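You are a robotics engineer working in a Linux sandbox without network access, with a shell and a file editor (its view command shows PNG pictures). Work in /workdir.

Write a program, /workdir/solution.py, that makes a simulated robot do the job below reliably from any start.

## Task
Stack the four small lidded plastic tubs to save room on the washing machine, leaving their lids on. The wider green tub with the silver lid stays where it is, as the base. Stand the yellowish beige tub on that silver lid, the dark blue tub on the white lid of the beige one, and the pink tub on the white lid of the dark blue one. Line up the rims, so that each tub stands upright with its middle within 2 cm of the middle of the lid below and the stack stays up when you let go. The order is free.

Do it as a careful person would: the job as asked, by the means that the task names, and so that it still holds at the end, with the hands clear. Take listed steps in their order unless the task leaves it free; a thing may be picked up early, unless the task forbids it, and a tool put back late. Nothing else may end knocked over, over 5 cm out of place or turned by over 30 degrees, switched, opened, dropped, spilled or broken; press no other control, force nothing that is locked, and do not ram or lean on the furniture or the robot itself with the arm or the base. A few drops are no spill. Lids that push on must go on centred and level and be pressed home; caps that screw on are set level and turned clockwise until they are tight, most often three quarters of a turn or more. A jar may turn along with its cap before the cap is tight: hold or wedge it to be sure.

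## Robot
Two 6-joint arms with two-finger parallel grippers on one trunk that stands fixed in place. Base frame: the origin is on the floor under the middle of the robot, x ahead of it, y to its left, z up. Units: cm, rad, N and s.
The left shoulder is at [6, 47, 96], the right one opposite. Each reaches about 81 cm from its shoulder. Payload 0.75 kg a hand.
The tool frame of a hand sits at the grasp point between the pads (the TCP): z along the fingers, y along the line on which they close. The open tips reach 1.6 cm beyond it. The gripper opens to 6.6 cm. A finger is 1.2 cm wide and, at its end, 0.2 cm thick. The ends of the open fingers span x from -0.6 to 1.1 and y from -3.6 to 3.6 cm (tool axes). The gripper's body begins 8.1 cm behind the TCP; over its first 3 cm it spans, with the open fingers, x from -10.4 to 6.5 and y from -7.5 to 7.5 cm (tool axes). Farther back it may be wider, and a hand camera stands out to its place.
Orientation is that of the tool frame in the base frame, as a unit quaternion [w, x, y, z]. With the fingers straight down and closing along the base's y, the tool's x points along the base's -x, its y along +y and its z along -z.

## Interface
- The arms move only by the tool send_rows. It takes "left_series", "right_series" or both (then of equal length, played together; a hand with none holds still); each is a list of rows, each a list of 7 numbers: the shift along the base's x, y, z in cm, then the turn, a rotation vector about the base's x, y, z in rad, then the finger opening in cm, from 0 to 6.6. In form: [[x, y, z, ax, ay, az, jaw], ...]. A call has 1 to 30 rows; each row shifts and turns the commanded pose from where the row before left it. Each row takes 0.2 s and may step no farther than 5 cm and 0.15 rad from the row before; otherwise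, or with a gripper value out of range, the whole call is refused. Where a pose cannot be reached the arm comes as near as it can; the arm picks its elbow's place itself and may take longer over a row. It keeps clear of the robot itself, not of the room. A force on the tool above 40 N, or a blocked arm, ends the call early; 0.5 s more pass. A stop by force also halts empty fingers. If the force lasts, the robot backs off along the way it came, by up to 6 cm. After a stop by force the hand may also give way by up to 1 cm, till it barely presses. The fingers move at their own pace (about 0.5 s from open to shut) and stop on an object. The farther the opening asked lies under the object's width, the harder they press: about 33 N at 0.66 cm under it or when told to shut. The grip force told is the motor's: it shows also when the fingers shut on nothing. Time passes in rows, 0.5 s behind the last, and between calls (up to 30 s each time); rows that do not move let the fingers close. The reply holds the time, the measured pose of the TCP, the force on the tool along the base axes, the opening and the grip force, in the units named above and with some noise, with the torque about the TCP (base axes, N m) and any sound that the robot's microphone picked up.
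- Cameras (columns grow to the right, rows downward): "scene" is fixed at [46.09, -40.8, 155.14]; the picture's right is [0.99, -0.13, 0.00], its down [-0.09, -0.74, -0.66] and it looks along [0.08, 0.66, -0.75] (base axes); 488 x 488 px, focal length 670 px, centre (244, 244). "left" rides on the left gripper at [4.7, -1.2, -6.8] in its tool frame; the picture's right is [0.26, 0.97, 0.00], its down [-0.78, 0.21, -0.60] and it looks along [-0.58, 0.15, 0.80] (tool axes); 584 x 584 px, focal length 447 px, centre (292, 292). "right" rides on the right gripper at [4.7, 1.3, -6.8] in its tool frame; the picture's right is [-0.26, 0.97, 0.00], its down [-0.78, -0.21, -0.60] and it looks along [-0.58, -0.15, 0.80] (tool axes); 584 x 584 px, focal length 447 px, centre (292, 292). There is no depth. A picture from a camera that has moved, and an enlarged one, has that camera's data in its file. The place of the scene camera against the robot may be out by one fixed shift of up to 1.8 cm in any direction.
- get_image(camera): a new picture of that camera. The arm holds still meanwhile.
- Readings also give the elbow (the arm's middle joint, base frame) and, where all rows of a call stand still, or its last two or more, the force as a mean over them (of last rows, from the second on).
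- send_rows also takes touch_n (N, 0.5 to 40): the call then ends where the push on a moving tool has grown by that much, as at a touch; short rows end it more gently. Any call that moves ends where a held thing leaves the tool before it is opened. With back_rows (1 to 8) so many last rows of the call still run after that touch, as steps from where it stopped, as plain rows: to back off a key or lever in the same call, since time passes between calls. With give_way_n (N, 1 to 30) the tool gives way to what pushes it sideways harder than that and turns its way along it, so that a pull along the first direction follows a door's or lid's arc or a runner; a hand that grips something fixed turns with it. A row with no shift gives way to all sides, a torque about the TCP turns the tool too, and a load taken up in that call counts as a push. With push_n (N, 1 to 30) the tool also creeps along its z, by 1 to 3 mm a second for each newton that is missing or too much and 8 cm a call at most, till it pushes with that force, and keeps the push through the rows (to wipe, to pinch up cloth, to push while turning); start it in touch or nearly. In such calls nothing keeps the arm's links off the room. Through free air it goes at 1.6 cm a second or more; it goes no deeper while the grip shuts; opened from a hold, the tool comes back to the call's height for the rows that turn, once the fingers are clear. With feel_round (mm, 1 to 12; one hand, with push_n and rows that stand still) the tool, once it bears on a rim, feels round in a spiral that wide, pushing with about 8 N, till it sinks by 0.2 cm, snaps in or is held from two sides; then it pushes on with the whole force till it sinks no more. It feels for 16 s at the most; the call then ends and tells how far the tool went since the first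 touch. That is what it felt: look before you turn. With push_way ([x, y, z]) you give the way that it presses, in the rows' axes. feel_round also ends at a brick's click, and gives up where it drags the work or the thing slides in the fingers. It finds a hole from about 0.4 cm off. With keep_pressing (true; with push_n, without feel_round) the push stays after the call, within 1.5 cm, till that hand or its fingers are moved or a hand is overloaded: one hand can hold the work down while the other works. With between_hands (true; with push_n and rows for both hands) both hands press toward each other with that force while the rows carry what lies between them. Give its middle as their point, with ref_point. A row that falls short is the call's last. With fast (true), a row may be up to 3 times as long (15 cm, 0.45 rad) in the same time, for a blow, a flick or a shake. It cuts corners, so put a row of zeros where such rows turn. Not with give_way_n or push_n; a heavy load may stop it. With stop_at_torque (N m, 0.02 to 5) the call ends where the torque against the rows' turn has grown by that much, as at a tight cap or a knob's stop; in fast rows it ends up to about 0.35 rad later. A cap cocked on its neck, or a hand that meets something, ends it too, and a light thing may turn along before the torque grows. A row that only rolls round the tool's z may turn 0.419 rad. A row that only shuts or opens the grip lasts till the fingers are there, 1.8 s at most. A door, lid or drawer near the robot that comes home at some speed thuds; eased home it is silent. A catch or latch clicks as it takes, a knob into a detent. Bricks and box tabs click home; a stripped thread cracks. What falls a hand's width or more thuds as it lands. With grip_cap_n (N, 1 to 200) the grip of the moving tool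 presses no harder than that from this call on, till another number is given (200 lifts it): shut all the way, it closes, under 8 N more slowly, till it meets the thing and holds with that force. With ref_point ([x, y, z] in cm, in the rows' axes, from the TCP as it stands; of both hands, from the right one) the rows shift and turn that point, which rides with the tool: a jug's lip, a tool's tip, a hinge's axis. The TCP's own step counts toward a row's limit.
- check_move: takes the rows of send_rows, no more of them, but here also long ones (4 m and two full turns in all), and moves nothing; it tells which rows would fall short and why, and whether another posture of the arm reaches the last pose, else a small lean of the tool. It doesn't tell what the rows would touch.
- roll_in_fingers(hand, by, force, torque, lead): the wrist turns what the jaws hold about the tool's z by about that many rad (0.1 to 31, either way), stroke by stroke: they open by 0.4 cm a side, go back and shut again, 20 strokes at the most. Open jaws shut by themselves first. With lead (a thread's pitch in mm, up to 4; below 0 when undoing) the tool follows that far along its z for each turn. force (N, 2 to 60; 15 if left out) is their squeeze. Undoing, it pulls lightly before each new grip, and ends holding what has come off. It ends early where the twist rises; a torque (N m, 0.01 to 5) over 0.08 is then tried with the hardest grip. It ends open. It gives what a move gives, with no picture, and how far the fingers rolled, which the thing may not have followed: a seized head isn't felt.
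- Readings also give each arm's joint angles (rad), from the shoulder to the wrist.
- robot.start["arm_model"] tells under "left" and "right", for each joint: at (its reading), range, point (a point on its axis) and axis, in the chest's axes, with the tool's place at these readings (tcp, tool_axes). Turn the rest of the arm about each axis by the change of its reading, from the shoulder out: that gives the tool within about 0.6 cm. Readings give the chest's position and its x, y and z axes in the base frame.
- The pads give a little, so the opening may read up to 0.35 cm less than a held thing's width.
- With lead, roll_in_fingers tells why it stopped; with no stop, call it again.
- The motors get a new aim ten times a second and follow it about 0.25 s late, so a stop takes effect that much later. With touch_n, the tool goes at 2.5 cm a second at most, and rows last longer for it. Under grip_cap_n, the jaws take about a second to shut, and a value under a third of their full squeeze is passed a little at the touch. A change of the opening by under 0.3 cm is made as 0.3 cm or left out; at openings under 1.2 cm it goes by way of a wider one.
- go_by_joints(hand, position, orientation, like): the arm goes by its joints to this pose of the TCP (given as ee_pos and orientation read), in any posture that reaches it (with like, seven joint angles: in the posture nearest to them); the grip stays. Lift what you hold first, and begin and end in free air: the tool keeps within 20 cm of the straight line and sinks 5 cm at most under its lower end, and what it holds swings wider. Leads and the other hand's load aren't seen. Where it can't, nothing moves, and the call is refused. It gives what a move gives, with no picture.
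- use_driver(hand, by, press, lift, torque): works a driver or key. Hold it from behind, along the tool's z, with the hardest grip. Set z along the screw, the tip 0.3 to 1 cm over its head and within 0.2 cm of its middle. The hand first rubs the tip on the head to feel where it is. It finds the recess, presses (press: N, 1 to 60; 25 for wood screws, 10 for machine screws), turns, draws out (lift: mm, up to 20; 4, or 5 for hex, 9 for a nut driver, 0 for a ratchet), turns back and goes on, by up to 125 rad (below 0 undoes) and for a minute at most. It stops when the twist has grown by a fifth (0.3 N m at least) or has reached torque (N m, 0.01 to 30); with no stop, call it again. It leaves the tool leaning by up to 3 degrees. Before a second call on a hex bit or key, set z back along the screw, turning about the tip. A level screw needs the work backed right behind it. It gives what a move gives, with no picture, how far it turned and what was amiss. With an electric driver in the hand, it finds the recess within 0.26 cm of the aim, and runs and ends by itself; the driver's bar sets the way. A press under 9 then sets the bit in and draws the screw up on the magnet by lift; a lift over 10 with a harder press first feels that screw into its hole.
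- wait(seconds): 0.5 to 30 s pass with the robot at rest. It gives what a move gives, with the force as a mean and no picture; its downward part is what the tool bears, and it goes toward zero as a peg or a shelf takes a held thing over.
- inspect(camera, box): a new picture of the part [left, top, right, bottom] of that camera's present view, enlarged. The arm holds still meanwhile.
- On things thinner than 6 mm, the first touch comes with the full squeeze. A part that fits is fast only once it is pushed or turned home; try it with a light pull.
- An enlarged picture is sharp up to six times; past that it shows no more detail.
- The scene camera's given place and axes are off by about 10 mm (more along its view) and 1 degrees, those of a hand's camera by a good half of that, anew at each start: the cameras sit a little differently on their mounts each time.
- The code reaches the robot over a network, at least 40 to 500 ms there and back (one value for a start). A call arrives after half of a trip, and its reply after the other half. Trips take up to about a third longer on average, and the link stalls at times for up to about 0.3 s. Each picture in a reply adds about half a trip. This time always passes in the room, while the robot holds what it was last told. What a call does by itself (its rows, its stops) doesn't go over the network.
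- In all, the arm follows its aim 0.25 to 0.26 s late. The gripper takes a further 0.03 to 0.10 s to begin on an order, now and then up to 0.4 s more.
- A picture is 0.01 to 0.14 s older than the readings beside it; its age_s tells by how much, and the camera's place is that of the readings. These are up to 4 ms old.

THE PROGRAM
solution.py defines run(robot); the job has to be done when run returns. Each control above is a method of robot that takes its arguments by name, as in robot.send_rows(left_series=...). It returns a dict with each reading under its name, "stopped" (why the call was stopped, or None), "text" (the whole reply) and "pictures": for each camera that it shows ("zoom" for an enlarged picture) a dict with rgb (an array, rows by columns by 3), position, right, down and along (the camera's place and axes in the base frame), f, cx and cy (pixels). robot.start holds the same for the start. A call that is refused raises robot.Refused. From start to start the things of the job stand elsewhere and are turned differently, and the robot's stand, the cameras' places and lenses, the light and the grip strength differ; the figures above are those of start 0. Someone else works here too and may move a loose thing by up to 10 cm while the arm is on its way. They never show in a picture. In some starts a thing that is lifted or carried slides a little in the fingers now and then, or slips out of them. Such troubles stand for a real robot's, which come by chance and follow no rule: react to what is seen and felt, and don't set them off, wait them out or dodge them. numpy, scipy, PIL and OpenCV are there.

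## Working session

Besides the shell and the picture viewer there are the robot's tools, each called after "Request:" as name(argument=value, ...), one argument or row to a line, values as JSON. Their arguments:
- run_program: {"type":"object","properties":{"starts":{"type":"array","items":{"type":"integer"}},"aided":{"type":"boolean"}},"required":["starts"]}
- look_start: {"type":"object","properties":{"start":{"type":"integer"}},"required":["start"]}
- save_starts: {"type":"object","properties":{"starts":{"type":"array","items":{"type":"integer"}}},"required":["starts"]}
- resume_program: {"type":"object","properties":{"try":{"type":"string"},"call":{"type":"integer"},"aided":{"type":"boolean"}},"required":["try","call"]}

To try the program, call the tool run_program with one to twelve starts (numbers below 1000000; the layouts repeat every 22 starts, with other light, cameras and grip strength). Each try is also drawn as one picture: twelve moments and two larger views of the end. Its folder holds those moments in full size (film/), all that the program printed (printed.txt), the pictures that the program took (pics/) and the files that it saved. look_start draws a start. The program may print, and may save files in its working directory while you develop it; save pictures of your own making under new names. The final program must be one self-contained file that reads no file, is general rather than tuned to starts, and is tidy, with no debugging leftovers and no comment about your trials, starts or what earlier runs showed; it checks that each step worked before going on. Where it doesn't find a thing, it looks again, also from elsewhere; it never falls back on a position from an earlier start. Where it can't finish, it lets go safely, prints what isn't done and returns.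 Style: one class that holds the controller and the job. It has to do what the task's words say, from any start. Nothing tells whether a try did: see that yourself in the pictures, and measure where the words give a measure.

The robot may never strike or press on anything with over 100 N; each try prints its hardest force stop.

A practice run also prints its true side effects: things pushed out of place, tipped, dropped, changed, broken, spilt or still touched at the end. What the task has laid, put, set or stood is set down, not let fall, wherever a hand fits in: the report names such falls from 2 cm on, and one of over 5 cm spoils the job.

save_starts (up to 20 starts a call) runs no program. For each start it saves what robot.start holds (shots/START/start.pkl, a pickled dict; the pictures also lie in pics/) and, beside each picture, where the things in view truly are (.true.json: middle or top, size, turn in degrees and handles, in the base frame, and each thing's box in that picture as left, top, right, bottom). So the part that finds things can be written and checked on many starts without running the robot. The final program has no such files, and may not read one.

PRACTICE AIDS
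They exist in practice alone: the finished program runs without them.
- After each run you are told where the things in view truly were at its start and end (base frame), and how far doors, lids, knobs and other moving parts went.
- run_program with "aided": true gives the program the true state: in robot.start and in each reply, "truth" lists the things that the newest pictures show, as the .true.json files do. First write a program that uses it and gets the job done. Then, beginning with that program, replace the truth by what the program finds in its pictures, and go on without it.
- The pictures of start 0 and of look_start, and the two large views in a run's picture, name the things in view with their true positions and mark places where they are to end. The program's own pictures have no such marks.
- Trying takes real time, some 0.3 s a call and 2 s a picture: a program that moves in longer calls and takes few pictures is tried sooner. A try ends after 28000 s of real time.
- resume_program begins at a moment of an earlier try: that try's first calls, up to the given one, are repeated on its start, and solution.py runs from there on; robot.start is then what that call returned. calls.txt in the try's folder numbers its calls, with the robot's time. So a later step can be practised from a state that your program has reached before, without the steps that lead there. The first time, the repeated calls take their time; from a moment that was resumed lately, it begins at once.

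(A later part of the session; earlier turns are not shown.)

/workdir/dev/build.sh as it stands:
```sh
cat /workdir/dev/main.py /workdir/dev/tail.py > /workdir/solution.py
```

```bash
cd /workdir/dev; export OMP_NUM_THREADS=1 OPENBLAS_NUM_THREADS=1; for c in 1.45,0.95,0.72,0,0 0.72,1,1.4,0,0 0.8,1.15,0.8,0,0 1.15,0.85,1.15,0,0 0.45,0.45,0.45,0,3 1.45,1.45,1.45,0,0 1,1,1,1.8,0 1,1,1,0,12; do echo "== $c"; CAST=$c python score.py -v 020_start31337 020_start999983 2>&1 | cut -c1-250; done
```

```text
== 1.45,0.95,0.72,0,0
020_start31337 13s far 93/0/1 near 17/0/0 on 33/0/0 held 24/0/0 carried 12/0/0 | err med 0.10 p95 0.24 tilt rms 0.8
     98:grf
020_start999983 13s far 89/0/0 near 20/0/0 on 38/0/0 held 24/0/0 carried 12/0/0 | err med 0.09 p95 0.20 tilt rms 0.6
     
== 0.72,1,1.4,0,0
020_start31337 13s far 93/0/1 near 17/0/0 on 33/0/0 held 24/0/0 carried 12/0/0 | err med 0.08 p95 0.26 tilt rms 0.6
     98:grf
020_start999983 14s far 89/0/0 near 20/0/0 on 38/0/0 held 24/0/0 carried 12/0/0 | err med 0.08 p95 0.24 tilt rms 0.6
     
== 0.8,1.15,0.8,0,0
020_start31337 16s far 93/0/1 near 17/0/0 on 33/0/0 held 24/0/0 carried 12/0/0 | err med 0.09 p95 0.34 tilt rms 0.9
     98:grf
020_start999983 15s far 89/0/1 near 20/0/0 on 38/0/0 held 24/0/0 carried 12/0/0 | err med 0.09 p95 0.19 tilt rms 0.7
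     147:grf
== 1.15,0.85,1.15,0,0
020_start31337 14s far 93/0/1 near 17/0/0 on 33/0/0 held 24/0/0 carried 12/0/0 | err med 0.09 p95 0.31 tilt rms 0.7
     98:grf
020_start999983 13s far 89/0/0 near 20/0/0 on 38/0/0 held 24/0/0 carried 12/0/0 | err med 0.08 p95 0.22 tilt rms 0.6
     
== 0.45,0.45,0.45,0,3
020_start31337 14s far 93/0/1 near 17/0/0 on 33/0/1 held 24/0/0 carried 12/0/0 | err med 0.10 p95 0.28 tilt rms 0.8
     98:grf 132:blo
020_start999983 15s far 89/0/0 near 20/0/0 on 38/0/0 held 24/0/0 carried 12/0/0 | err med 0.08 p95 0.20 tilt rms 0.6
     
== 1.45,1.45,1.45,0,0
020_start31337 14s far 93/0/1 near 17/0/0 on 33/0/0 held 24/0/0 carried 12/0/0 | err med 0.09 p95 0.27 tilt rms 0.6
     98:grf
020_start999983 14s far 88/0/3 near 20/0/0 on 38/0/0 held 24/0/0 carried 12/0/0 | err med 0.10 p95 0.23 tilt rms 0.6
     44:blf 129:pif 147:grf
== 1,1,1,1.8,0
020_start31337 14s far 94/0/0 near 17/0/0 on 33/0/0 held 24/0/0 carried 12/0/0 | err med 0.08 p95 0.28 tilt rms 0.8
     
020_start999983 14s far 90/0/0 near 20/0/1 on 38/0/0 held 24/0/0 carried 12/0/0 | err med 0.09 p95 0.21 tilt rms 0.6
     98:bln
== 1,1,1,0,12
020_start31337 15s far 93/0/1 near 17/0/1 on 34/0/1 held 24/0/0 carried 12/0/0 | err med 0.11 p95 0.27 tilt rms 1.0
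     98:grf 104:grn 129:beo
020_start999983 16s far 91/0/1 near 21/0/0 on 39/0/0 held 24/0/0 carried 12/0/0 | err med 0.08 p95 0.20 tilt rms 0.8
     145:grf
```

```bash
cd /workdir/dev; cp main.py main_v5.py; sh build.sh; awk 'length>120' main.py | wc -l
```

```text
0
```

Request:
run_program(
  starts=[48211,524287,3014,3017,3022,3024,3029,3032,3033,3034],
  aided=true,
)

```text
start 48211: the program ran to its end; ended at 254 s after 162 calls; force stops 0; side effects: none; picture: runs/026_start48211/film.png
truly, at the start (base frame, cm): body butter jar middle [55.0, -5.8, 87.5], turned 90.0 degrees; clay mask lid middle [57.0, 7.2, 89.8], turned 90.0 degrees; night cream jar middle [55.0, 20.2, 87.0], turned 90.0 degrees; body butter lid middle [55.0, -5.8, 90.8], turned 90.0 degrees; sugar scrub jar middle [45.0, 2.2, 87.0], turned 90.0 degrees; night cream lid middle [55.0, 20.2, 89.8], turned 90.0 degrees; sugar scrub lid middle [45.0, 2.2, 89.8], turned 90.0 degrees; tumble dryer start button middle [35.0, 32.5, 76.0], slid to -0.0 (shut 0.0, open 0.2); washing machine soap drawer middle [45.3, 13.6, 77.0], slid to 0.0 (shut 0.0, open 20.0); clay mask jar middle [57.0, 7.2, 87.0], turned 90.0 degrees; washing machine program dial middle [36.2, -4.5, 77.6], turned to -0.0 degrees (shut 0.0, open 315.0); tumble dryer power button middle [35.0, 43.0, 76.0], slid to -0.0 (shut 0.0, open 0.2)
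truly, at the end (base frame, cm): body butter jar middle [57.0, 7.3, 93.0], turned 103.0 degrees; clay mask lid middle [57.0, 7.2, 89.8], turned 90.0 degrees; night cream jar middle [57.0, 7.2, 99.0], turned 79.0 degrees; body butter lid middle [57.0, 7.3, 96.3], turned 103.0 degrees; sugar scrub jar middle [56.5, 7.5, 104.4], turned 101.0 degrees; night cream lid middle [57.0, 7.2, 101.7], turned 79.0 degrees; dosing cup middle [44.6, -18.8, 88.5], turned 90.0 degrees; sugar scrub lid middle [56.5, 7.5, 107.2], turned 101.0 degrees; washing machine program dial middle [36.2, -4.5, 77.6], turned to -0.0 degrees (shut 0.0, open 315.0); washing machine power button middle [37.0, -20.0, 76.0], slid to -0.0 (shut 0.0, open 0.2); jug of liquid wash middle [64.6, -18.8, 91.5], turned -90.0 degrees; washing machine soap drawer middle [45.3, 13.6, 77.0], slid to 0.0 (shut 0.0, open 20.0); clay mask jar middle [57.0, 7.2, 87.0], turned 90.0 degrees
truly, parts that move: tumble dryer start button slides from 0 (shut) to 2 (open) mm: -0 at the start, -0 to -0 on the way, -0 at the end; washing machine soap drawer slides from 0 (shut) to 200 (open) mm: 0 at the start, 0 to 0 on the way, 0 at the end; washing machine program dial turns from 0 (shut) to 315 (open) degrees: -0 at the start, -0 to -0 on the way, -0 at the end; tumble dryer power button slides from 0 (shut) to 2 (open) mm: -0 at the start, -0 to -0 on the way, -0 at the end; tap spout turns from 0 (shut) to 60 (open) degrees: 0 at the start, 0 to 0 on the way, 0 at the end; washing machine power button slides from 0 (shut) to 2 (open) mm: -0 at the start, -0 to -0 on the way, -0 at the end; washing machine start button slides from 0 (shut) to 2 (open) mm: -0 at the start, -0 to -0 on the way, -0 at the end; limescale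 remover spray trigger turns from 0 (shut) to 20 (open) degrees: -0 at the start, -0 to -0 on the way, -0 at the end
The tubs are stacked, 0.1, 0.1, 0.5 cm off the middles of the lids below.

start 524287: the program ran to its end; ended at 318 s after 195 calls; force stops 0; side effects: none; picture: runs/026_start524287/film.png
truly, at the start (base frame, cm): body butter jar middle [55.0, -6.2, 87.5], turned 90.0 degrees; clay mask lid middle [57.0, 6.8, 89.8], turned 90.0 degrees; night cream jar middle [55.0, 19.8, 87.0], turned 90.0 degrees; body butter lid middle [55.0, -6.2, 90.8], turned 90.0 degrees; sugar scrub jar middle [45.0, 1.8, 87.0], turned 90.0 degrees; night cream lid middle [55.0, 19.8, 89.8], turned 90.0 degrees; sugar scrub lid middle [45.0, 1.8, 89.8], turned 90.0 degrees; washing machine soap drawer middle [45.3, 13.6, 77.0], slid to 0.0 (shut 0.0, open 20.0); clay mask jar middle [57.0, 6.8, 87.0], turned 90.0 degrees; washing machine program dial middle [36.2, -4.5, 77.6], turned to -0.0 degrees (shut 0.0, open 315.0); tumble dryer start button middle [35.0, 32.5, 76.0], slid to -0.0 (shut 0.0, open 0.2); dosing cup middle [44.6, -19.2, 88.5], turned 90.0 degrees
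truly, at the end (base frame, cm): body butter jar middle [56.9, 6.9, 93.0], turned 98.0 degrees; clay mask lid middle [57.0, 6.8, 89.8], turned 90.0 degrees; night cream jar middle [56.8, 7.0, 98.9], turned 82.0 degrees; body butter lid middle [56.9, 6.9, 96.3], turned 98.0 degrees; sugar scrub jar middle [56.8, 6.8, 104.4], turned 99.0 degrees; night cream lid middle [56.8, 7.0, 101.7], turned 82.0 degrees; dosing cup middle [44.6, -19.2, 88.5], turned 90.0 degrees; sugar scrub lid middle [56.8, 6.8, 107.2], turned 99.0 degrees; washing machine program dial middle [36.2, -4.5, 77.6], turned to -0.0 degrees (shut 0.0, open 315.0); jug of liquid wash middle [64.6, -19.2, 91.5], turned -90.0 degrees; washing machine soap drawer middle [45.3, 13.6, 77.0], slid to 0.0 (shut 0.0, open 20.0); clay mask jar middle [57.0, 6.8, 87.0], turned 90.0 degrees
truly, parts that move: washing machine soap drawer slides from 0 (shut) to 200 (open) mm: 0 at the start, 0 to 0 on the way, 0 at the end; washing machine program dial turns from 0 (shut) to 315 (open) degrees: -0 at the start, -0 to -0 on the way, -0 at the end; tumble dryer start button slides from 0 (shut) to 2 (open) mm: -0 at the start, -0 to -0 on the way, -0 at the end; tumble dryer program dial turns from 0 (shut) to 315 (open) degrees: -0 at the start, -0 to -0 on the way, -0 at the end; tumble dryer power button slides from 0 (shut) to 2 (open) mm: -0 at the start, -0 to -0 on the way, -0 at the end; washing machine power button slides from 0 (shut) to 2 (open) mm: -0 at the start, -0 to -0 on the way, -0 at the end; washing machine start button slides from 0 (shut) to 2 (open) mm: -0 at the start, -0 to -0 on the way, -0 at the end; limescale remover spray trigger turns from 0 (shut) to 20 (open) degrees: -0 at the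 start, -0 to -0 on the way, -0 at the end
Setback: the blue tub has slid in the fingers.
The tubs are stacked, 0.2, 0.2, 0.2 cm off the middles of the lids below.

start 3014: the program ran to its end; ended at 375 s after 246 calls; force stops 0; side effects: none; picture: runs/026_start3014/film.png
truly, at the start (base frame, cm): body butter jar middle [62.3, -10.0, 87.5], turned 90.0 degrees; clay mask lid middle [64.3, 3.0, 89.8], turned 90.0 degrees; night cream jar middle [62.3, 16.0, 87.0], turned 90.0 degrees; body butter lid middle [62.3, -10.0, 90.8], turned 90.0 degrees; sugar scrub jar middle [52.3, -2.0, 87.0], turned 90.0 degrees; night cream lid middle [62.3, 16.0, 89.8], turned 90.0 degrees; dosing cup middle [51.9, -23.0, 88.5], turned 90.0 degrees; sugar scrub lid middle [52.3, -2.0, 89.8], turned 90.0 degrees; washing machine program dial middle [36.2, -4.5, 77.6], turned to -0.0 degrees (shut 0.0, open 315.0); washing machine power button middle [37.0, -20.0, 76.0], slid to -0.0 (shut 0.0, open 0.2); washing machine soap drawer middle [45.3, 13.6, 77.0], slid to 0.0 (shut 0.0, open 20.0); washing machine start button middle [37.0, -30.5, 76.0], slid to -0.0 (shut 0.0, open 0.2); tumble dryer start button middle [35.0, 32.5, 76.0], slid to -0.0 (shut 0.0, open 0.2); clay mask jar middle [64.3, 3.0, 87.0], turned 90.0 degrees; tumble dryer power button middle [35.0, 43.0, 76.0], slid to -0.0 (shut 0.0, open 0.2); jug of liquid wash middle [71.9, -23.0, 91.5], turned -90.0 degrees
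truly, at the end (base frame, cm): body butter jar middle [64.4, 3.8, 93.0], turned 104.0 degrees; clay mask lid middle [64.3, 3.0, 89.8], turned 90.0 degrees; night cream jar middle [64.2, 3.8, 99.0], turned 85.0 degrees; body butter lid middle [64.4, 3.8, 96.3], turned 104.0 degrees; sugar scrub jar middle [63.8, 3.9, 104.4], turned 104.0 degrees; night cream lid middle [64.2, 3.8, 101.7], turned 85.0 degrees; dosing cup middle [51.9, -23.0, 88.5], turned 90.0 degrees; sugar scrub lid middle [63.8, 3.9, 107.2], turned 104.0 degrees; washing machine soap drawer middle [45.3, 13.6, 77.0], slid to 0.0 (shut 0.0, open 20.0); washing machine program dial middle [36.2, -4.5, 77.6], turned to -0.0 degrees (shut 0.0, open 315.0); clay mask jar middle [64.3, 3.0, 87.0], turned 90.0 degrees; jug of liquid wash middle [71.9, -23.0, 91.5], turned -90.0 degrees; glass cleaner spray trigger middle [80.6, 20.7, 107.5], turned to -0.0 degrees (shut 0.0, open 20.0); glass cleaner spray middle [80.6, 17.0, 98.5], turned -90.0 degrees; limescale remover spray trigger middle [80.6, 4.7, 107.5], turned to -0.0 degrees (shut 0.0, open 20.0)
truly, parts that move: washing machine program dial turns from 0 (shut) to 315 (open) degrees: -0 at the start, -0 to -0 on the way, -0 at the end; washing machine power button slides from 0 (shut) to 2 (open) mm: -0 at the start, -0 to -0 on the way, -0 at the end; washing machine soap drawer slides from 0 (shut) to 200 (open) mm: 0 at the start, 0 to 0 on the way, 0 at the end; washing machine start button slides from 0 (shut) to 2 (open) mm: -0 at the start, -0 to -0 on the way, -0 at the end; tumble dryer start button slides from 0 (shut) to 2 (open) mm: -0 at the start, -0 to -0 on the way, -0 at the end; tumble dryer power button slides from 0 (shut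) to 2 (open) mm: -0 at the start, -0 to -0 on the way, -0 at the end; tumble dryer program dial turns from 0 (shut) to 315 (open) degrees: -0 at the start, -0 to -0 on the way, -0 at the end; glass cleaner spray trigger turns from 0 (shut) to 20 (open) degrees: -0 at the start, -0 to -0 on the way, -0 at the end
The tubs are stacked, 0.9, 0.2, 0.4 cm off the middles of the lids below.

start 3017: the program ran to its end; ended at 257 s after 155 calls; force stops 0; side effects: none; picture: runs/026_start3017/film.png
truly, at the start (base frame, cm): body butter jar middle [55.0, -14.1, 87.5], turned 90.0 degrees; clay mask lid middle [57.0, -1.1, 89.8], turned 90.0 degrees; night cream jar middle [55.0, 11.9, 87.0], turned 90.0 degrees; body butter lid middle [55.0, -14.1, 90.8], turned 90.0 degrees; sugar scrub jar middle [45.0, -6.1, 87.0], turned 90.0 degrees; night cream lid middle [55.0, 11.9, 89.8], turned 90.0 degrees; sugar scrub lid middle [45.0, -6.1, 89.8], turned 90.0 degrees; washing machine soap drawer middle [45.3, 13.6, 77.0], slid to 0.0 (shut 0.0, open 20.0); washing machine program dial middle [36.2, -4.5, 77.6], turned to -0.0 degrees (shut 0.0, open 315.0); tumble dryer start button middle [35.0, 32.5, 76.0], slid to -0.0 (shut 0.0, open 0.2); clay mask jar middle [57.0, -1.1, 87.0], turned 90.0 degrees
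truly, at the end (base frame, cm): body butter jar middle [56.9, -1.0, 93.0], turned 104.0 degrees; clay mask lid middle [57.0, -1.1, 89.8], turned 90.0 degrees; night cream jar middle [56.7, -1.0, 99.0], turned 81.0 degrees; body butter lid middle [56.9, -1.0, 96.3], turned 104.0 degrees; sugar scrub jar middle [56.4, -1.0, 104.4], turned 88.0 degrees; night cream lid middle [56.7, -1.0, 101.7], turned 81.0 degrees; dosing cup middle [44.6, -27.1, 88.5], turned 90.0 degrees; sugar scrub lid middle [56.4, -1.0, 107.2], turned 88.0 degrees; washing machine power button middle [37.0, -20.0, 76.0], slid to -0.0 (shut 0.0, open 0.2); washing machine soap drawer middle [45.3, 13.6, 77.0], slid to 0.0 (shut 0.0, open 20.0); washing machine program dial middle [36.2, -4.5, 77.6], turned to -0.0 degrees (shut 0.0, open 315.0); jug of liquid wash middle [64.6, -27.1, 91.5], turned -90.0 degrees; clay mask jar middle [57.0, -1.1, 87.0], turned 90.0 degrees
truly, parts that move: washing machine soap drawer slides from 0 (shut) to 200 (open) mm: 0 at the start, 0 to 0 on the way, 0 at the end; washing machine program dial turns from 0 (shut) to 315 (open) degrees: -0 at the start, -0 to -0 on the way, -0 at the end; tumble dryer start button slides from 0 (shut) to 2 (open) mm: -0 at the start, -0 to -0 on the way, -0 at the end; tumble dryer program dial turns from 0 (shut) to 315 (open) degrees: -0 at the start, -0 to -0 on the way, -0 at the end; glass cleaner spray trigger turns from 0 (shut) to 20 (open) degrees: -0 at the start, -0 to -0 on the way, -0 at the end; tumble dryer power button slides from 0 (shut) to 2 (open) mm: -0 at the start, -0 to -0 on the way, -0 at the end; tap spout turns from 0 (shut) to 60 (open) degrees: 0 at the start, 0 to 0 on the way, 0 at the end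; washing machine power button slides from 0 (shut) to 2 (open) mm: -0 at the start, -0 to -0 on the way, -0 at the end
The tubs are stacked, 0.2, 0.2, 0.3 cm off the middles of the lids below.

start 3022: the program ran to its end; ended at 349 s after 215 calls; force stops 0; side effects: none; picture: runs/026_start3022/film.png
truly, at the start (base frame, cm): body butter jar middle [55.0, -5.7, 87.5], turned 90.0 degrees; clay mask lid middle [57.0, 7.3, 89.8], turned 90.0 degrees; night cream jar middle [55.0, 20.3, 87.0], turned 90.0 degrees; body butter lid middle [55.0, -5.7, 90.8], turned 90.0 degrees; sugar scrub jar middle [45.0, 2.3, 87.0], turned 90.0 degrees; night cream lid middle [55.0, 20.3, 89.8], turned 90.0 degrees; sugar scrub lid middle [45.0, 2.3, 89.8], turned 90.0 degrees; washing machine soap drawer middle [45.3, 13.6, 77.0], slid to 0.0 (shut 0.0, open 20.0); clay mask jar middle [57.0, 7.3, 87.0], turned 90.0 degrees; tumble dryer start button middle [35.0, 32.5, 76.0], slid to -0.0 (shut 0.0, open 0.2); washing machine program dial middle [36.2, -4.5, 77.6], turned to -0.0 degrees (shut 0.0, open 315.0); tumble dryer power button middle [35.0, 43.0, 76.0], slid to -0.0 (shut 0.0, open 0.2); dosing cup middle [44.6, -18.7, 88.5], turned 90.0 degrees; tap spout middle [76.5, -70.0, 113.0], turned to 0.0 degrees (shut 0.0, open 60.0)
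truly, at the end (base frame, cm): body butter jar middle [56.7, 7.4, 93.0], turned 98.0 degrees; clay mask lid middle [57.0, 7.3, 89.8], turned 90.0 degrees; night cream jar middle [56.8, 7.4, 99.0], turned 81.0 degrees; body butter lid middle [56.7, 7.4, 96.3], turned 98.0 degrees; sugar scrub jar middle [56.8, 7.6, 104.4], turned 100.0 degrees; night cream lid middle [56.8, 7.4, 101.7], turned 81.0 degrees; dosing cup middle [44.6, -18.7, 88.5], turned 90.0 degrees; sugar scrub lid middle [56.8, 7.6, 107.2], turned 100.0 degrees; washing machine program dial middle [36.2, -4.5, 77.6], turned to -0.0 degrees (shut 0.0, open 315.0); jug of liquid wash middle [64.6, -18.7, 91.5], turned -90.0 degrees; washing machine soap drawer middle [45.3, 13.6, 77.0], slid to 0.0 (shut 0.0, open 20.0); clay mask jar middle [57.0, 7.3, 87.0], turned 90.0 degrees
truly, parts that move: washing machine soap drawer slides from 0 (shut) to 200 (open) mm: 0 at the start, 0 to 0 on the way, 0 at the end; tumble dryer start button slides from 0 (shut) to 2 (open) mm: -0 at the start, -0 to -0 on the way, -0 at the end; washing machine program dial turns from 0 (shut) to 315 (open) degrees: -0 at the start, -0 to -0 on the way, -0 at the end; tumble dryer power button slides from 0 (shut) to 2 (open) mm: -0 at the start, -0 to -0 on the way, -0 at the end; tap spout turns from 0 (shut) to 60 (open) degrees: 0 at the start, 0 to 0 on the way, 0 at the end; washing machine power button slides from 0 (shut) to 2 (open) mm: -0 at the start, -0 to -0 on the way, -0 at the end; washing machine start button slides from 0 (shut) to 2 (open) mm: -0 at the start, -0 to -0 on the way, -0 at the end; limescale remover spray trigger turns from 0 (shut) to 20 (open) degrees: -0 at the start, -0 to -0 on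 the way, -0 at the end
Setback: the pink tub has slid in the fingers.
Setback: the pink tub has slid in the fingers.
The tubs are stacked, 0.4, 0.1, 0.2 cm off the middles of the lids below.

start 3024: the program ran to its end; ended at 1013 s after 482 calls; force stops 0; side effects: jar tipped; picture: runs/026_start3024/film.png
truly, at the start (base frame, cm): body butter jar middle [55.3, -10.0, 87.5], turned 90.0 degrees; clay mask lid middle [57.3, 3.0, 89.8], turned 90.0 degrees; night cream jar middle [55.3, 16.0, 87.0], turned 90.0 degrees; body butter lid middle [55.3, -10.0, 90.8], turned 90.0 degrees; sugar scrub jar middle [45.3, -2.0, 87.0], turned 90.0 degrees; night cream lid middle [55.3, 16.0, 89.8], turned 90.0 degrees; dosing cup middle [44.9, -23.0, 88.5], turned 90.0 degrees; sugar scrub lid middle [45.3, -2.0, 89.8], turned 90.0 degrees; washing machine power button middle [42.0, -20.0, 76.0], slid to -0.0 (shut 0.0, open 0.2); washing machine program dial middle [41.2, -4.5, 77.6], turned to -0.0 degrees (shut 0.0, open 315.0); washing machine soap drawer middle [50.3, 13.6, 77.0], slid to 0.0 (shut 0.0, open 20.0); clay mask jar middle [57.3, 3.0, 87.0], turned 90.0 degrees; washing machine start button middle [42.0, -30.5, 76.0], slid to -0.0 (shut 0.0, open 0.2); tumble dryer start button middle [40.0, 32.5, 76.0], slid to -0.0 (shut 0.0, open 0.2); jug of liquid wash middle [64.9, -23.0, 91.5], turned -90.0 degrees; tumble dryer power button middle [40.0, 43.0, 76.0], slid to -0.0 (shut 0.0, open 0.2)
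truly, at the end (base frame, cm): body butter jar middle [62.8, -1.2, 88.0], turned 133.0 degrees; clay mask lid middle [57.3, 3.0, 89.8], turned 90.0 degrees; night cream jar middle [55.3, 16.0, 87.0], turned 90.0 degrees; body butter lid middle [65.1, 1.1, 88.0], turned 133.0 degrees; sugar scrub jar middle [45.3, -2.0, 87.0], turned 90.0 degrees; night cream lid middle [55.3, 16.0, 89.8], turned 90.0 degrees; dosing cup middle [44.9, -23.0, 88.5], turned 90.0 degrees; sugar scrub lid middle [45.3, -2.0, 89.8], turned 90.0 degrees; washing machine power button middle [42.0, -20.0, 76.0], slid to -0.0 (shut 0.0, open 0.2); washing machine program dial middle [41.2, -4.5, 77.6], turned to -0.0 degrees (shut 0.0, open 315.0); jug of liquid wash middle [64.9, -23.0, 91.5], turned -90.0 degrees; tumble dryer start button middle [40.0, 32.5, 76.0], slid to -0.0 (shut 0.0, open 0.2); washing machine soap drawer middle [50.3, 13.6, 77.0], slid to 0.0 (shut 0.0, open 20.0); clay mask jar middle [57.3, 3.0, 87.0], turned 90.0 degrees
truly, parts that move: washing machine power button slides from 0 (shut) to 2 (open) mm: -0 at the start, -0 to -0 on the way, -0 at the end; washing machine program dial turns from 0 (shut) to 315 (open) degrees: -0 at the start, -0 to -0 on the way, -0 at the end; washing machine soap drawer slides from 0 (shut) to 200 (open) mm: 0 at the start, 0 to 0 on the way, 0 at the end; washing machine start button slides from 0 (shut) to 2 (open) mm: -0 at the start, -0 to -0 on the way, -0 at the end; tumble dryer start button slides from 0 (shut) to 2 (open) mm: -0 at the start, -0 to -0 on the way, -0 at the end; tumble dryer power button slides from 0 (shut) to 2 (open) mm: -0 at the start, -0 to -0 on the way, -0 at the end; limescale remover spray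 trigger turns from 0 (shut) to 20 (open) degrees: -0 at the start, -0 to -0 on the way, -0 at the end
Setback: the right arm's move is cut short: stopped in row 18 (right hand): the held thing left the tool; the commanded pose is now the measured one.
Setback: the beige tub is not where it was.
Setback: there is no safe way to take the beige tub.
Setback: there is no safe way to take the beige tub.
Setback: there is no safe way to take the beige tub.
Setback: there is no safe way to take the beige tub.
Setback: there is no safe way to take the beige tub.
Setback: there is no safe way to take the beige tub.
Setback: there is no safe way to take the beige tub.
Setback: there is no safe way to take the beige tub.
Setback: there is no safe way to take the beige tub.
Setback: there is no safe way to take the beige tub.
Setback: there is no safe way to take the beige tub.
Setback: there is no safe way to take the beige tub.
Setback: there is no safe way to take the beige tub.
Setback: there is no safe way to take the beige tub.
Setback: there is no safe way to take the beige tub.
Setback: there is no safe way to take the beige tub.
Setback: there is no safe way to take the beige tub.
Setback: there is no safe way to take the beige tub.
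Not done: the beige tub does not stand in the middle of the green tub's lid.
Not done: the blue tub does not stand in the middle of the beige tub's lid.
Not done: the pink tub does not stand in the middle of the blue tub's lid.

start 3029: the program ran to its end; ended at 250 s after 138 calls; force stops 0; side effects: none; picture: runs/026_start3029/film.png
truly, at the start (base frame, cm): body butter jar middle [60.0, -13.7, 87.5], turned 90.0 degrees; clay mask lid middle [62.0, -0.7, 89.8], turned 90.0 degrees; night cream jar middle [60.0, 12.3, 87.0], turned 90.0 degrees; body butter lid middle [60.0, -13.7, 90.8], turned 90.0 degrees; sugar scrub jar middle [50.0, -5.7, 87.0], turned 90.0 degrees; night cream lid middle [60.0, 12.3, 89.8], turned 90.0 degrees; sugar scrub lid middle [50.0, -5.7, 89.8], turned 90.0 degrees; dosing cup middle [49.6, -26.7, 88.5], turned 90.0 degrees; washing machine program dial middle [41.2, 0.5, 77.6], turned to -0.0 degrees (shut 0.0, open 315.0); washing machine power button middle [42.0, -15.0, 76.0], slid to -0.0 (shut 0.0, open 0.2); washing machine start button middle [42.0, -25.5, 76.0], slid to -0.0 (shut 0.0, open 0.2); washing machine soap drawer middle [50.3, 18.6, 77.0], slid to 0.0 (shut 0.0, open 20.0); clay mask jar middle [62.0, -0.7, 87.0], turned 90.0 degrees; tumble dryer start button middle [40.0, 37.5, 76.0], slid to -0.0 (shut 0.0, open 0.2); jug of liquid wash middle [69.6, -26.7, 91.5], turned -90.0 degrees
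truly, at the end (base frame, cm): body butter jar middle [62.1, -0.9, 93.0], turned 98.0 degrees; clay mask lid middle [62.0, -0.7, 89.8], turned 90.0 degrees; night cream jar middle [61.9, -1.2, 99.0], turned 83.0 degrees; body butter lid middle [62.1, -0.9, 96.3], turned 98.0 degrees; sugar scrub jar middle [61.7, -1.6, 104.4], turned 87.0 degrees; night cream lid middle [61.9, -1.2, 101.7], turned 83.0 degrees; dosing cup middle [49.6, -26.7, 88.5], turned 90.0 degrees; sugar scrub lid middle [61.7, -1.6, 107.2], turned 87.0 degrees; washing machine soap drawer middle [50.3, 18.6, 77.0], slid to 0.0 (shut 0.0, open 20.0); washing machine program dial middle [41.2, 0.5, 77.6], turned to -0.0 degrees (shut 0.0, open 315.0); jug of liquid wash middle [69.6, -26.7, 91.5], turned -90.0 degrees; clay mask jar middle [62.0, -0.7, 87.0], turned 90.0 degrees
truly, parts that move: washing machine program dial turns from 0 (shut) to 315 (open) degrees: -0 at the start, -0 to -0 on the way, -0 at the end; washing machine power button slides from 0 (shut) to 2 (open) mm: -0 at the start, -0 to -0 on the way, -0 at the end; washing machine start button slides from 0 (shut) to 2 (open) mm: -0 at the start, -0 to -0 on the way, -0 at the end; washing machine soap drawer slides from 0 (shut) to 200 (open) mm: 0 at the start, 0 to 0 on the way, 0 at the end; tumble dryer start button slides from 0 (shut) to 2 (open) mm: -0 at the start, -0 to -0 on the way, -0 at the end; tumble dryer program dial turns from 0 (shut) to 315 (open) degrees: -0 at the start, -0 to -0 on the way, -0 at the end; tumble dryer power button slides from 0 (shut) to 2 (open) mm: -0 at the start, -0 to -0 on the way, -0 at the end; washer tap lever turns from 0 (shut) to 90 (open) degrees: -0 at the start, -0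 to -0 on the way, -0 at the end
The tubs are stacked, 0.2, 0.3, 0.5 cm off the middles of the lids below.

start 3032: the program ran to its end; ended at 418 s after 263 calls; force stops 0; side effects: none; picture: runs/026_start3032/film.png
truly, at the start (base frame, cm): body butter jar middle [62.9, -10.0, 87.5], turned 90.0 degrees; clay mask lid middle [64.9, 3.0, 89.8], turned 90.0 degrees; night cream jar middle [62.9, 16.0, 87.0], turned 90.0 degrees; body butter lid middle [62.9, -10.0, 90.8], turned 90.0 degrees; sugar scrub jar middle [52.9, -2.0, 87.0], turned 90.0 degrees; night cream lid middle [62.9, 16.0, 89.8], turned 90.0 degrees; sugar scrub lid middle [52.9, -2.0, 89.8], turned 90.0 degrees; washing machine soap drawer middle [45.3, 13.6, 77.0], slid to 0.0 (shut 0.0, open 20.0); tumble dryer start button middle [35.0, 32.5, 76.0], slid to -0.0 (shut 0.0, open 0.2); tumble dryer power button middle [35.0, 43.0, 76.0], slid to -0.0 (shut 0.0, open 0.2); clay mask jar middle [64.9, 3.0, 87.0], turned 90.0 degrees
truly, at the end (base frame, cm): body butter jar middle [64.9, 3.1, 93.0], turned 113.0 degrees; clay mask lid middle [64.9, 3.0, 89.8], turned 90.0 degrees; night cream jar middle [64.5, 3.1, 99.0], turned 83.0 degrees; body butter lid middle [64.9, 3.1, 96.3], turned 113.0 degrees; sugar scrub jar middle [64.2, 3.2, 104.4], turned 100.0 degrees; night cream lid middle [64.5, 3.1, 101.7], turned 83.0 degrees; dosing cup middle [52.5, -23.0, 88.5], turned 90.0 degrees; sugar scrub lid middle [64.2, 3.2, 107.2], turned 100.0 degrees; clay mask jar middle [64.9, 3.0, 87.0], turned 90.0 degrees; jug of liquid wash middle [72.5, -23.0, 91.5], turned -90.0 degrees; glass cleaner spray trigger middle [80.6, 20.7, 107.5], turned to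 -0.0 degrees (shut 0.0, open 20.0); glass cleaner spray middle [80.6, 17.0, 98.5], turned -90.0 degrees; limescale remover spray trigger middle [80.6, 4.7, 107.5], turned to -0.0 degrees (shut 0.0, open 20.0)
truly, parts that move: washing machine soap drawer slides from 0 (shut) to 200 (open) mm: 0 at the start, 0 to 0 on the way, 0 at the end; tumble dryer start button slides from 0 (shut) to 2 (open) mm: -0 at the start, -0 to -0 on the way, -0 at the end; tumble dryer power button slides from 0 (shut) to 2 (open) mm: -0 at the start, -0 to -0 on the way, -0 at the end; washing machine program dial turns from 0 (shut) to 315 (open) degrees: -0 at the start, -0 to -0 on the way, -0 at the end; glass cleaner spray trigger turns from 0 (shut) to 20 (open) degrees: -0 at the start, -0 to -0 on the way, -0 at the end; limescale remover spray trigger turns from 0 (shut) to 20 (open) degrees: -0 at the start, -0 to -0 on the way, -0 at the end; washing machine power button slides from 0 (shut) to 2 (open) mm: -0 at the start, -0 to -0 on the way, -0 at the end; washing machine start button slides from 0 (shut) to 2 (open) mm: -0 at the start, -0 to -0 on the way, -0 at the end
The tubs are stacked, 0.1, 0.5, 0.3 cm off the middles of the lids below.

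start 3033: the program ran to its end; ended at 306 s after 193 calls; force stops 0; side effects: none; picture: runs/026_start3033/film.png
truly, at the start (base frame, cm): body butter jar middle [59.6, -10.0, 87.5], turned 90.0 degrees; clay mask lid middle [61.6, 3.0, 89.8], turned 90.0 degrees; night cream jar middle [59.6, 16.0, 87.0], turned 90.0 degrees; body butter lid middle [59.6, -10.0, 90.8], turned 90.0 degrees; sugar scrub jar middle [49.6, -2.0, 87.0], turned 90.0 degrees; night cream lid middle [59.6, 16.0, 89.8], turned 90.0 degrees; sugar scrub lid middle [49.6, -2.0, 89.8], turned 90.0 degrees; washing machine program dial middle [36.2, -4.5, 77.6], turned to -0.0 degrees (shut 0.0, open 315.0); washing machine soap drawer middle [45.3, 13.6, 77.0], slid to 0.0 (shut 0.0, open 20.0); tumble dryer start button middle [35.0, 32.5, 76.0], slid to -0.0 (shut 0.0, open 0.2); clay mask jar middle [61.6, 3.0, 87.0], turned 90.0 degrees
truly, at the end (base frame, cm): body butter jar middle [61.4, 3.3, 93.0], turned 110.0 degrees; clay mask lid middle [61.6, 3.0, 89.8], turned 90.0 degrees; night cream jar middle [61.3, 3.5, 99.0], turned 82.0 degrees; body butter lid middle [61.4, 3.3, 96.3], turned 110.0 degrees; sugar scrub jar middle [61.1, 3.5, 104.4], turned 99.0 degrees; night cream lid middle [61.3, 3.5, 101.7], turned 82.0 degrees; dosing cup middle [49.2, -23.0, 88.5], turned 90.0 degrees; sugar scrub lid middle [61.1, 3.5, 107.2], turned 99.0 degrees; washing machine soap drawer middle [45.3, 13.6, 77.0], slid to 0.0 (shut 0.0, open 20.0); washing machine program dial middle [36.2, -4.5, 77.6], turned to -0.0 degrees (shut 0.0, open 315.0); jug of liquid wash middle [69.2, -23.0, 91.5], turned -90.0 degrees; clay mask jar middle [61.6, 3.0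, 87.0], turned 90.0 degrees; glass cleaner spray trigger middle [80.6, 20.7, 107.5], turned to -0.0 degrees (shut 0.0, open 20.0); glass cleaner spray middle [80.6, 17.0, 98.5], turned -90.0 degrees
truly, parts that move: washing machine program dial turns from 0 (shut) to 315 (open) degrees: -0 at the start, -0 to -0 on the way, -0 at the end; washing machine soap drawer slides from 0 (shut) to 200 (open) mm: 0 at the start, 0 to 0 on the way, 0 at the end; tumble dryer start button slides from 0 (shut) to 2 (open) mm: -0 at the start, -0 to -0 on the way, -0 at the end; tumble dryer program dial turns from 0 (shut) to 315 (open) degrees: -0 at the start, -0 to -0 on the way, -0 at the end; glass cleaner spray trigger turns from 0 (shut) to 20 (open) degrees: -0 at the start, -0 to -0 on the way, -0 at the end; tumble dryer power button slides from 0 (shut) to 2 (open) mm: -0 at the start, -0 to -0 on the way, -0 at the end; washing machine power button slides from 0 (shut) to 2 (open) mm: -0 at the start, -0 to -0 on the way, -0 at the end; washing machine start button slides from 0 (shut) to 2 (open) mm: -0 at the start, -0 to -0 on the way, -0 at the end
The tubs are stacked, 0.4, 0.3, 0.2 cm off the middles of the lids below.

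start 3034: the program ran to its end; ended at 393 s after 236 calls; force stops 0; side effects: none; picture: runs/026_start3034/film.png
truly, at the start (base frame, cm): body butter jar middle [62.5, -10.0, 87.5], turned 90.0 degrees; clay mask lid middle [64.5, 3.0, 89.8], turned 90.0 degrees; night cream jar middle [62.5, 16.0, 87.0], turned 90.0 degrees; body butter lid middle [62.5, -10.0, 90.8], turned 90.0 degrees; sugar scrub jar middle [52.5, -2.0, 87.0], turned 90.0 degrees; night cream lid middle [62.5, 16.0, 89.8], turned 90.0 degrees; washing machine soap drawer middle [45.3, 13.6, 77.0], slid to 0.0 (shut 0.0, open 20.0); sugar scrub lid middle [52.5, -2.0, 89.8], turned 90.0 degrees; tumble dryer start button middle [35.0, 32.5, 76.0], slid to -0.0 (shut 0.0, open 0.2); washing machine program dial middle [36.2, -4.5, 77.6], turned to -0.0 degrees (shut 0.0, open 315.0); tumble dryer power button middle [35.0, 43.0, 76.0], slid to -0.0 (shut 0.0, open 0.2); clay mask jar middle [64.5, 3.0, 87.0], turned 90.0 degrees
truly, at the end (base frame, cm): body butter jar middle [64.2, 3.0, 93.0], turned 111.0 degrees; clay mask lid middle [64.5, 3.0, 89.8], turned 90.0 degrees; night cream jar middle [63.9, 3.3, 99.0], turned 81.0 degrees; body butter lid middle [64.2, 3.0, 96.3], turned 111.0 degrees; sugar scrub jar middle [63.6, 3.4, 104.4], turned 102.0 degrees; night cream lid middle [63.9, 3.3, 101.7], turned 81.0 degrees; dosing cup middle [52.1, -23.0, 88.5], turned 90.0 degrees; sugar scrub lid middle [63.6, 3.4, 107.2], turned 102.0 degrees; washing machine soap drawer middle [45.3, 13.6, 77.0], slid to 0.0 (shut 0.0, open 20.0); washing machine program dial middle [36.2, -4.5, 77.6], turned to -0.0 degrees (shut 0.0, open 315.0); jug of liquid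 wash middle [72.1, -23.0, 91.5], turned -90.0 degrees; clay mask jar middle [64.5, 3.0, 87.0], turned 90.0 degrees; glass cleaner spray trigger middle [80.6, 20.7, 107.5], turned to -0.0 degrees (shut 0.0, open 20.0); glass cleaner spray middle [80.6, 17.0, 98.5], turned -90.0 degrees; limescale remover spray trigger middle [80.6, 4.7, 107.5], turned to -0.0 degrees (shut 0.0, open 20.0)
truly, parts that move: washing machine soap drawer slides from 0 (shut) to 200 (open) mm: 0 at the start, 0 to 0 on the way, 0 at the end; tumble dryer start button slides from 0 (shut) to 2 (open) mm: -0 at the start, -0 to -0 on the way, -0 at the end; washing machine program dial turns from 0 (shut) to 315 (open) degrees: -0 at the start, -0 to -0 on the way, -0 at the end; tumble dryer power button slides from 0 (shut) to 2 (open) mm: -0 at the start, -0 to -0 on the way, -0 at the end; tumble dryer program dial turns from 0 (shut) to 315 (open) degrees: -0 at the start, -0 to -0 on the way, -0 at the end; glass cleaner spray trigger turns from 0 (shut) to 20 (open) degrees: -0 at the start, -0 to -0 on the way, -0 at the end; limescale remover spray trigger turns from 0 (shut) to 20 (open) degrees: -0 at the start, -0 to -0 on the way, -0 at the end; washing machine power button slides from 0 (shut) to 2 (open) mm: -0 at the start, -0 to -0 on the way, -0 at the end
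The tubs are stacked, 0.3, 0.4, 0.3 cm off the middles of the lids below.
```

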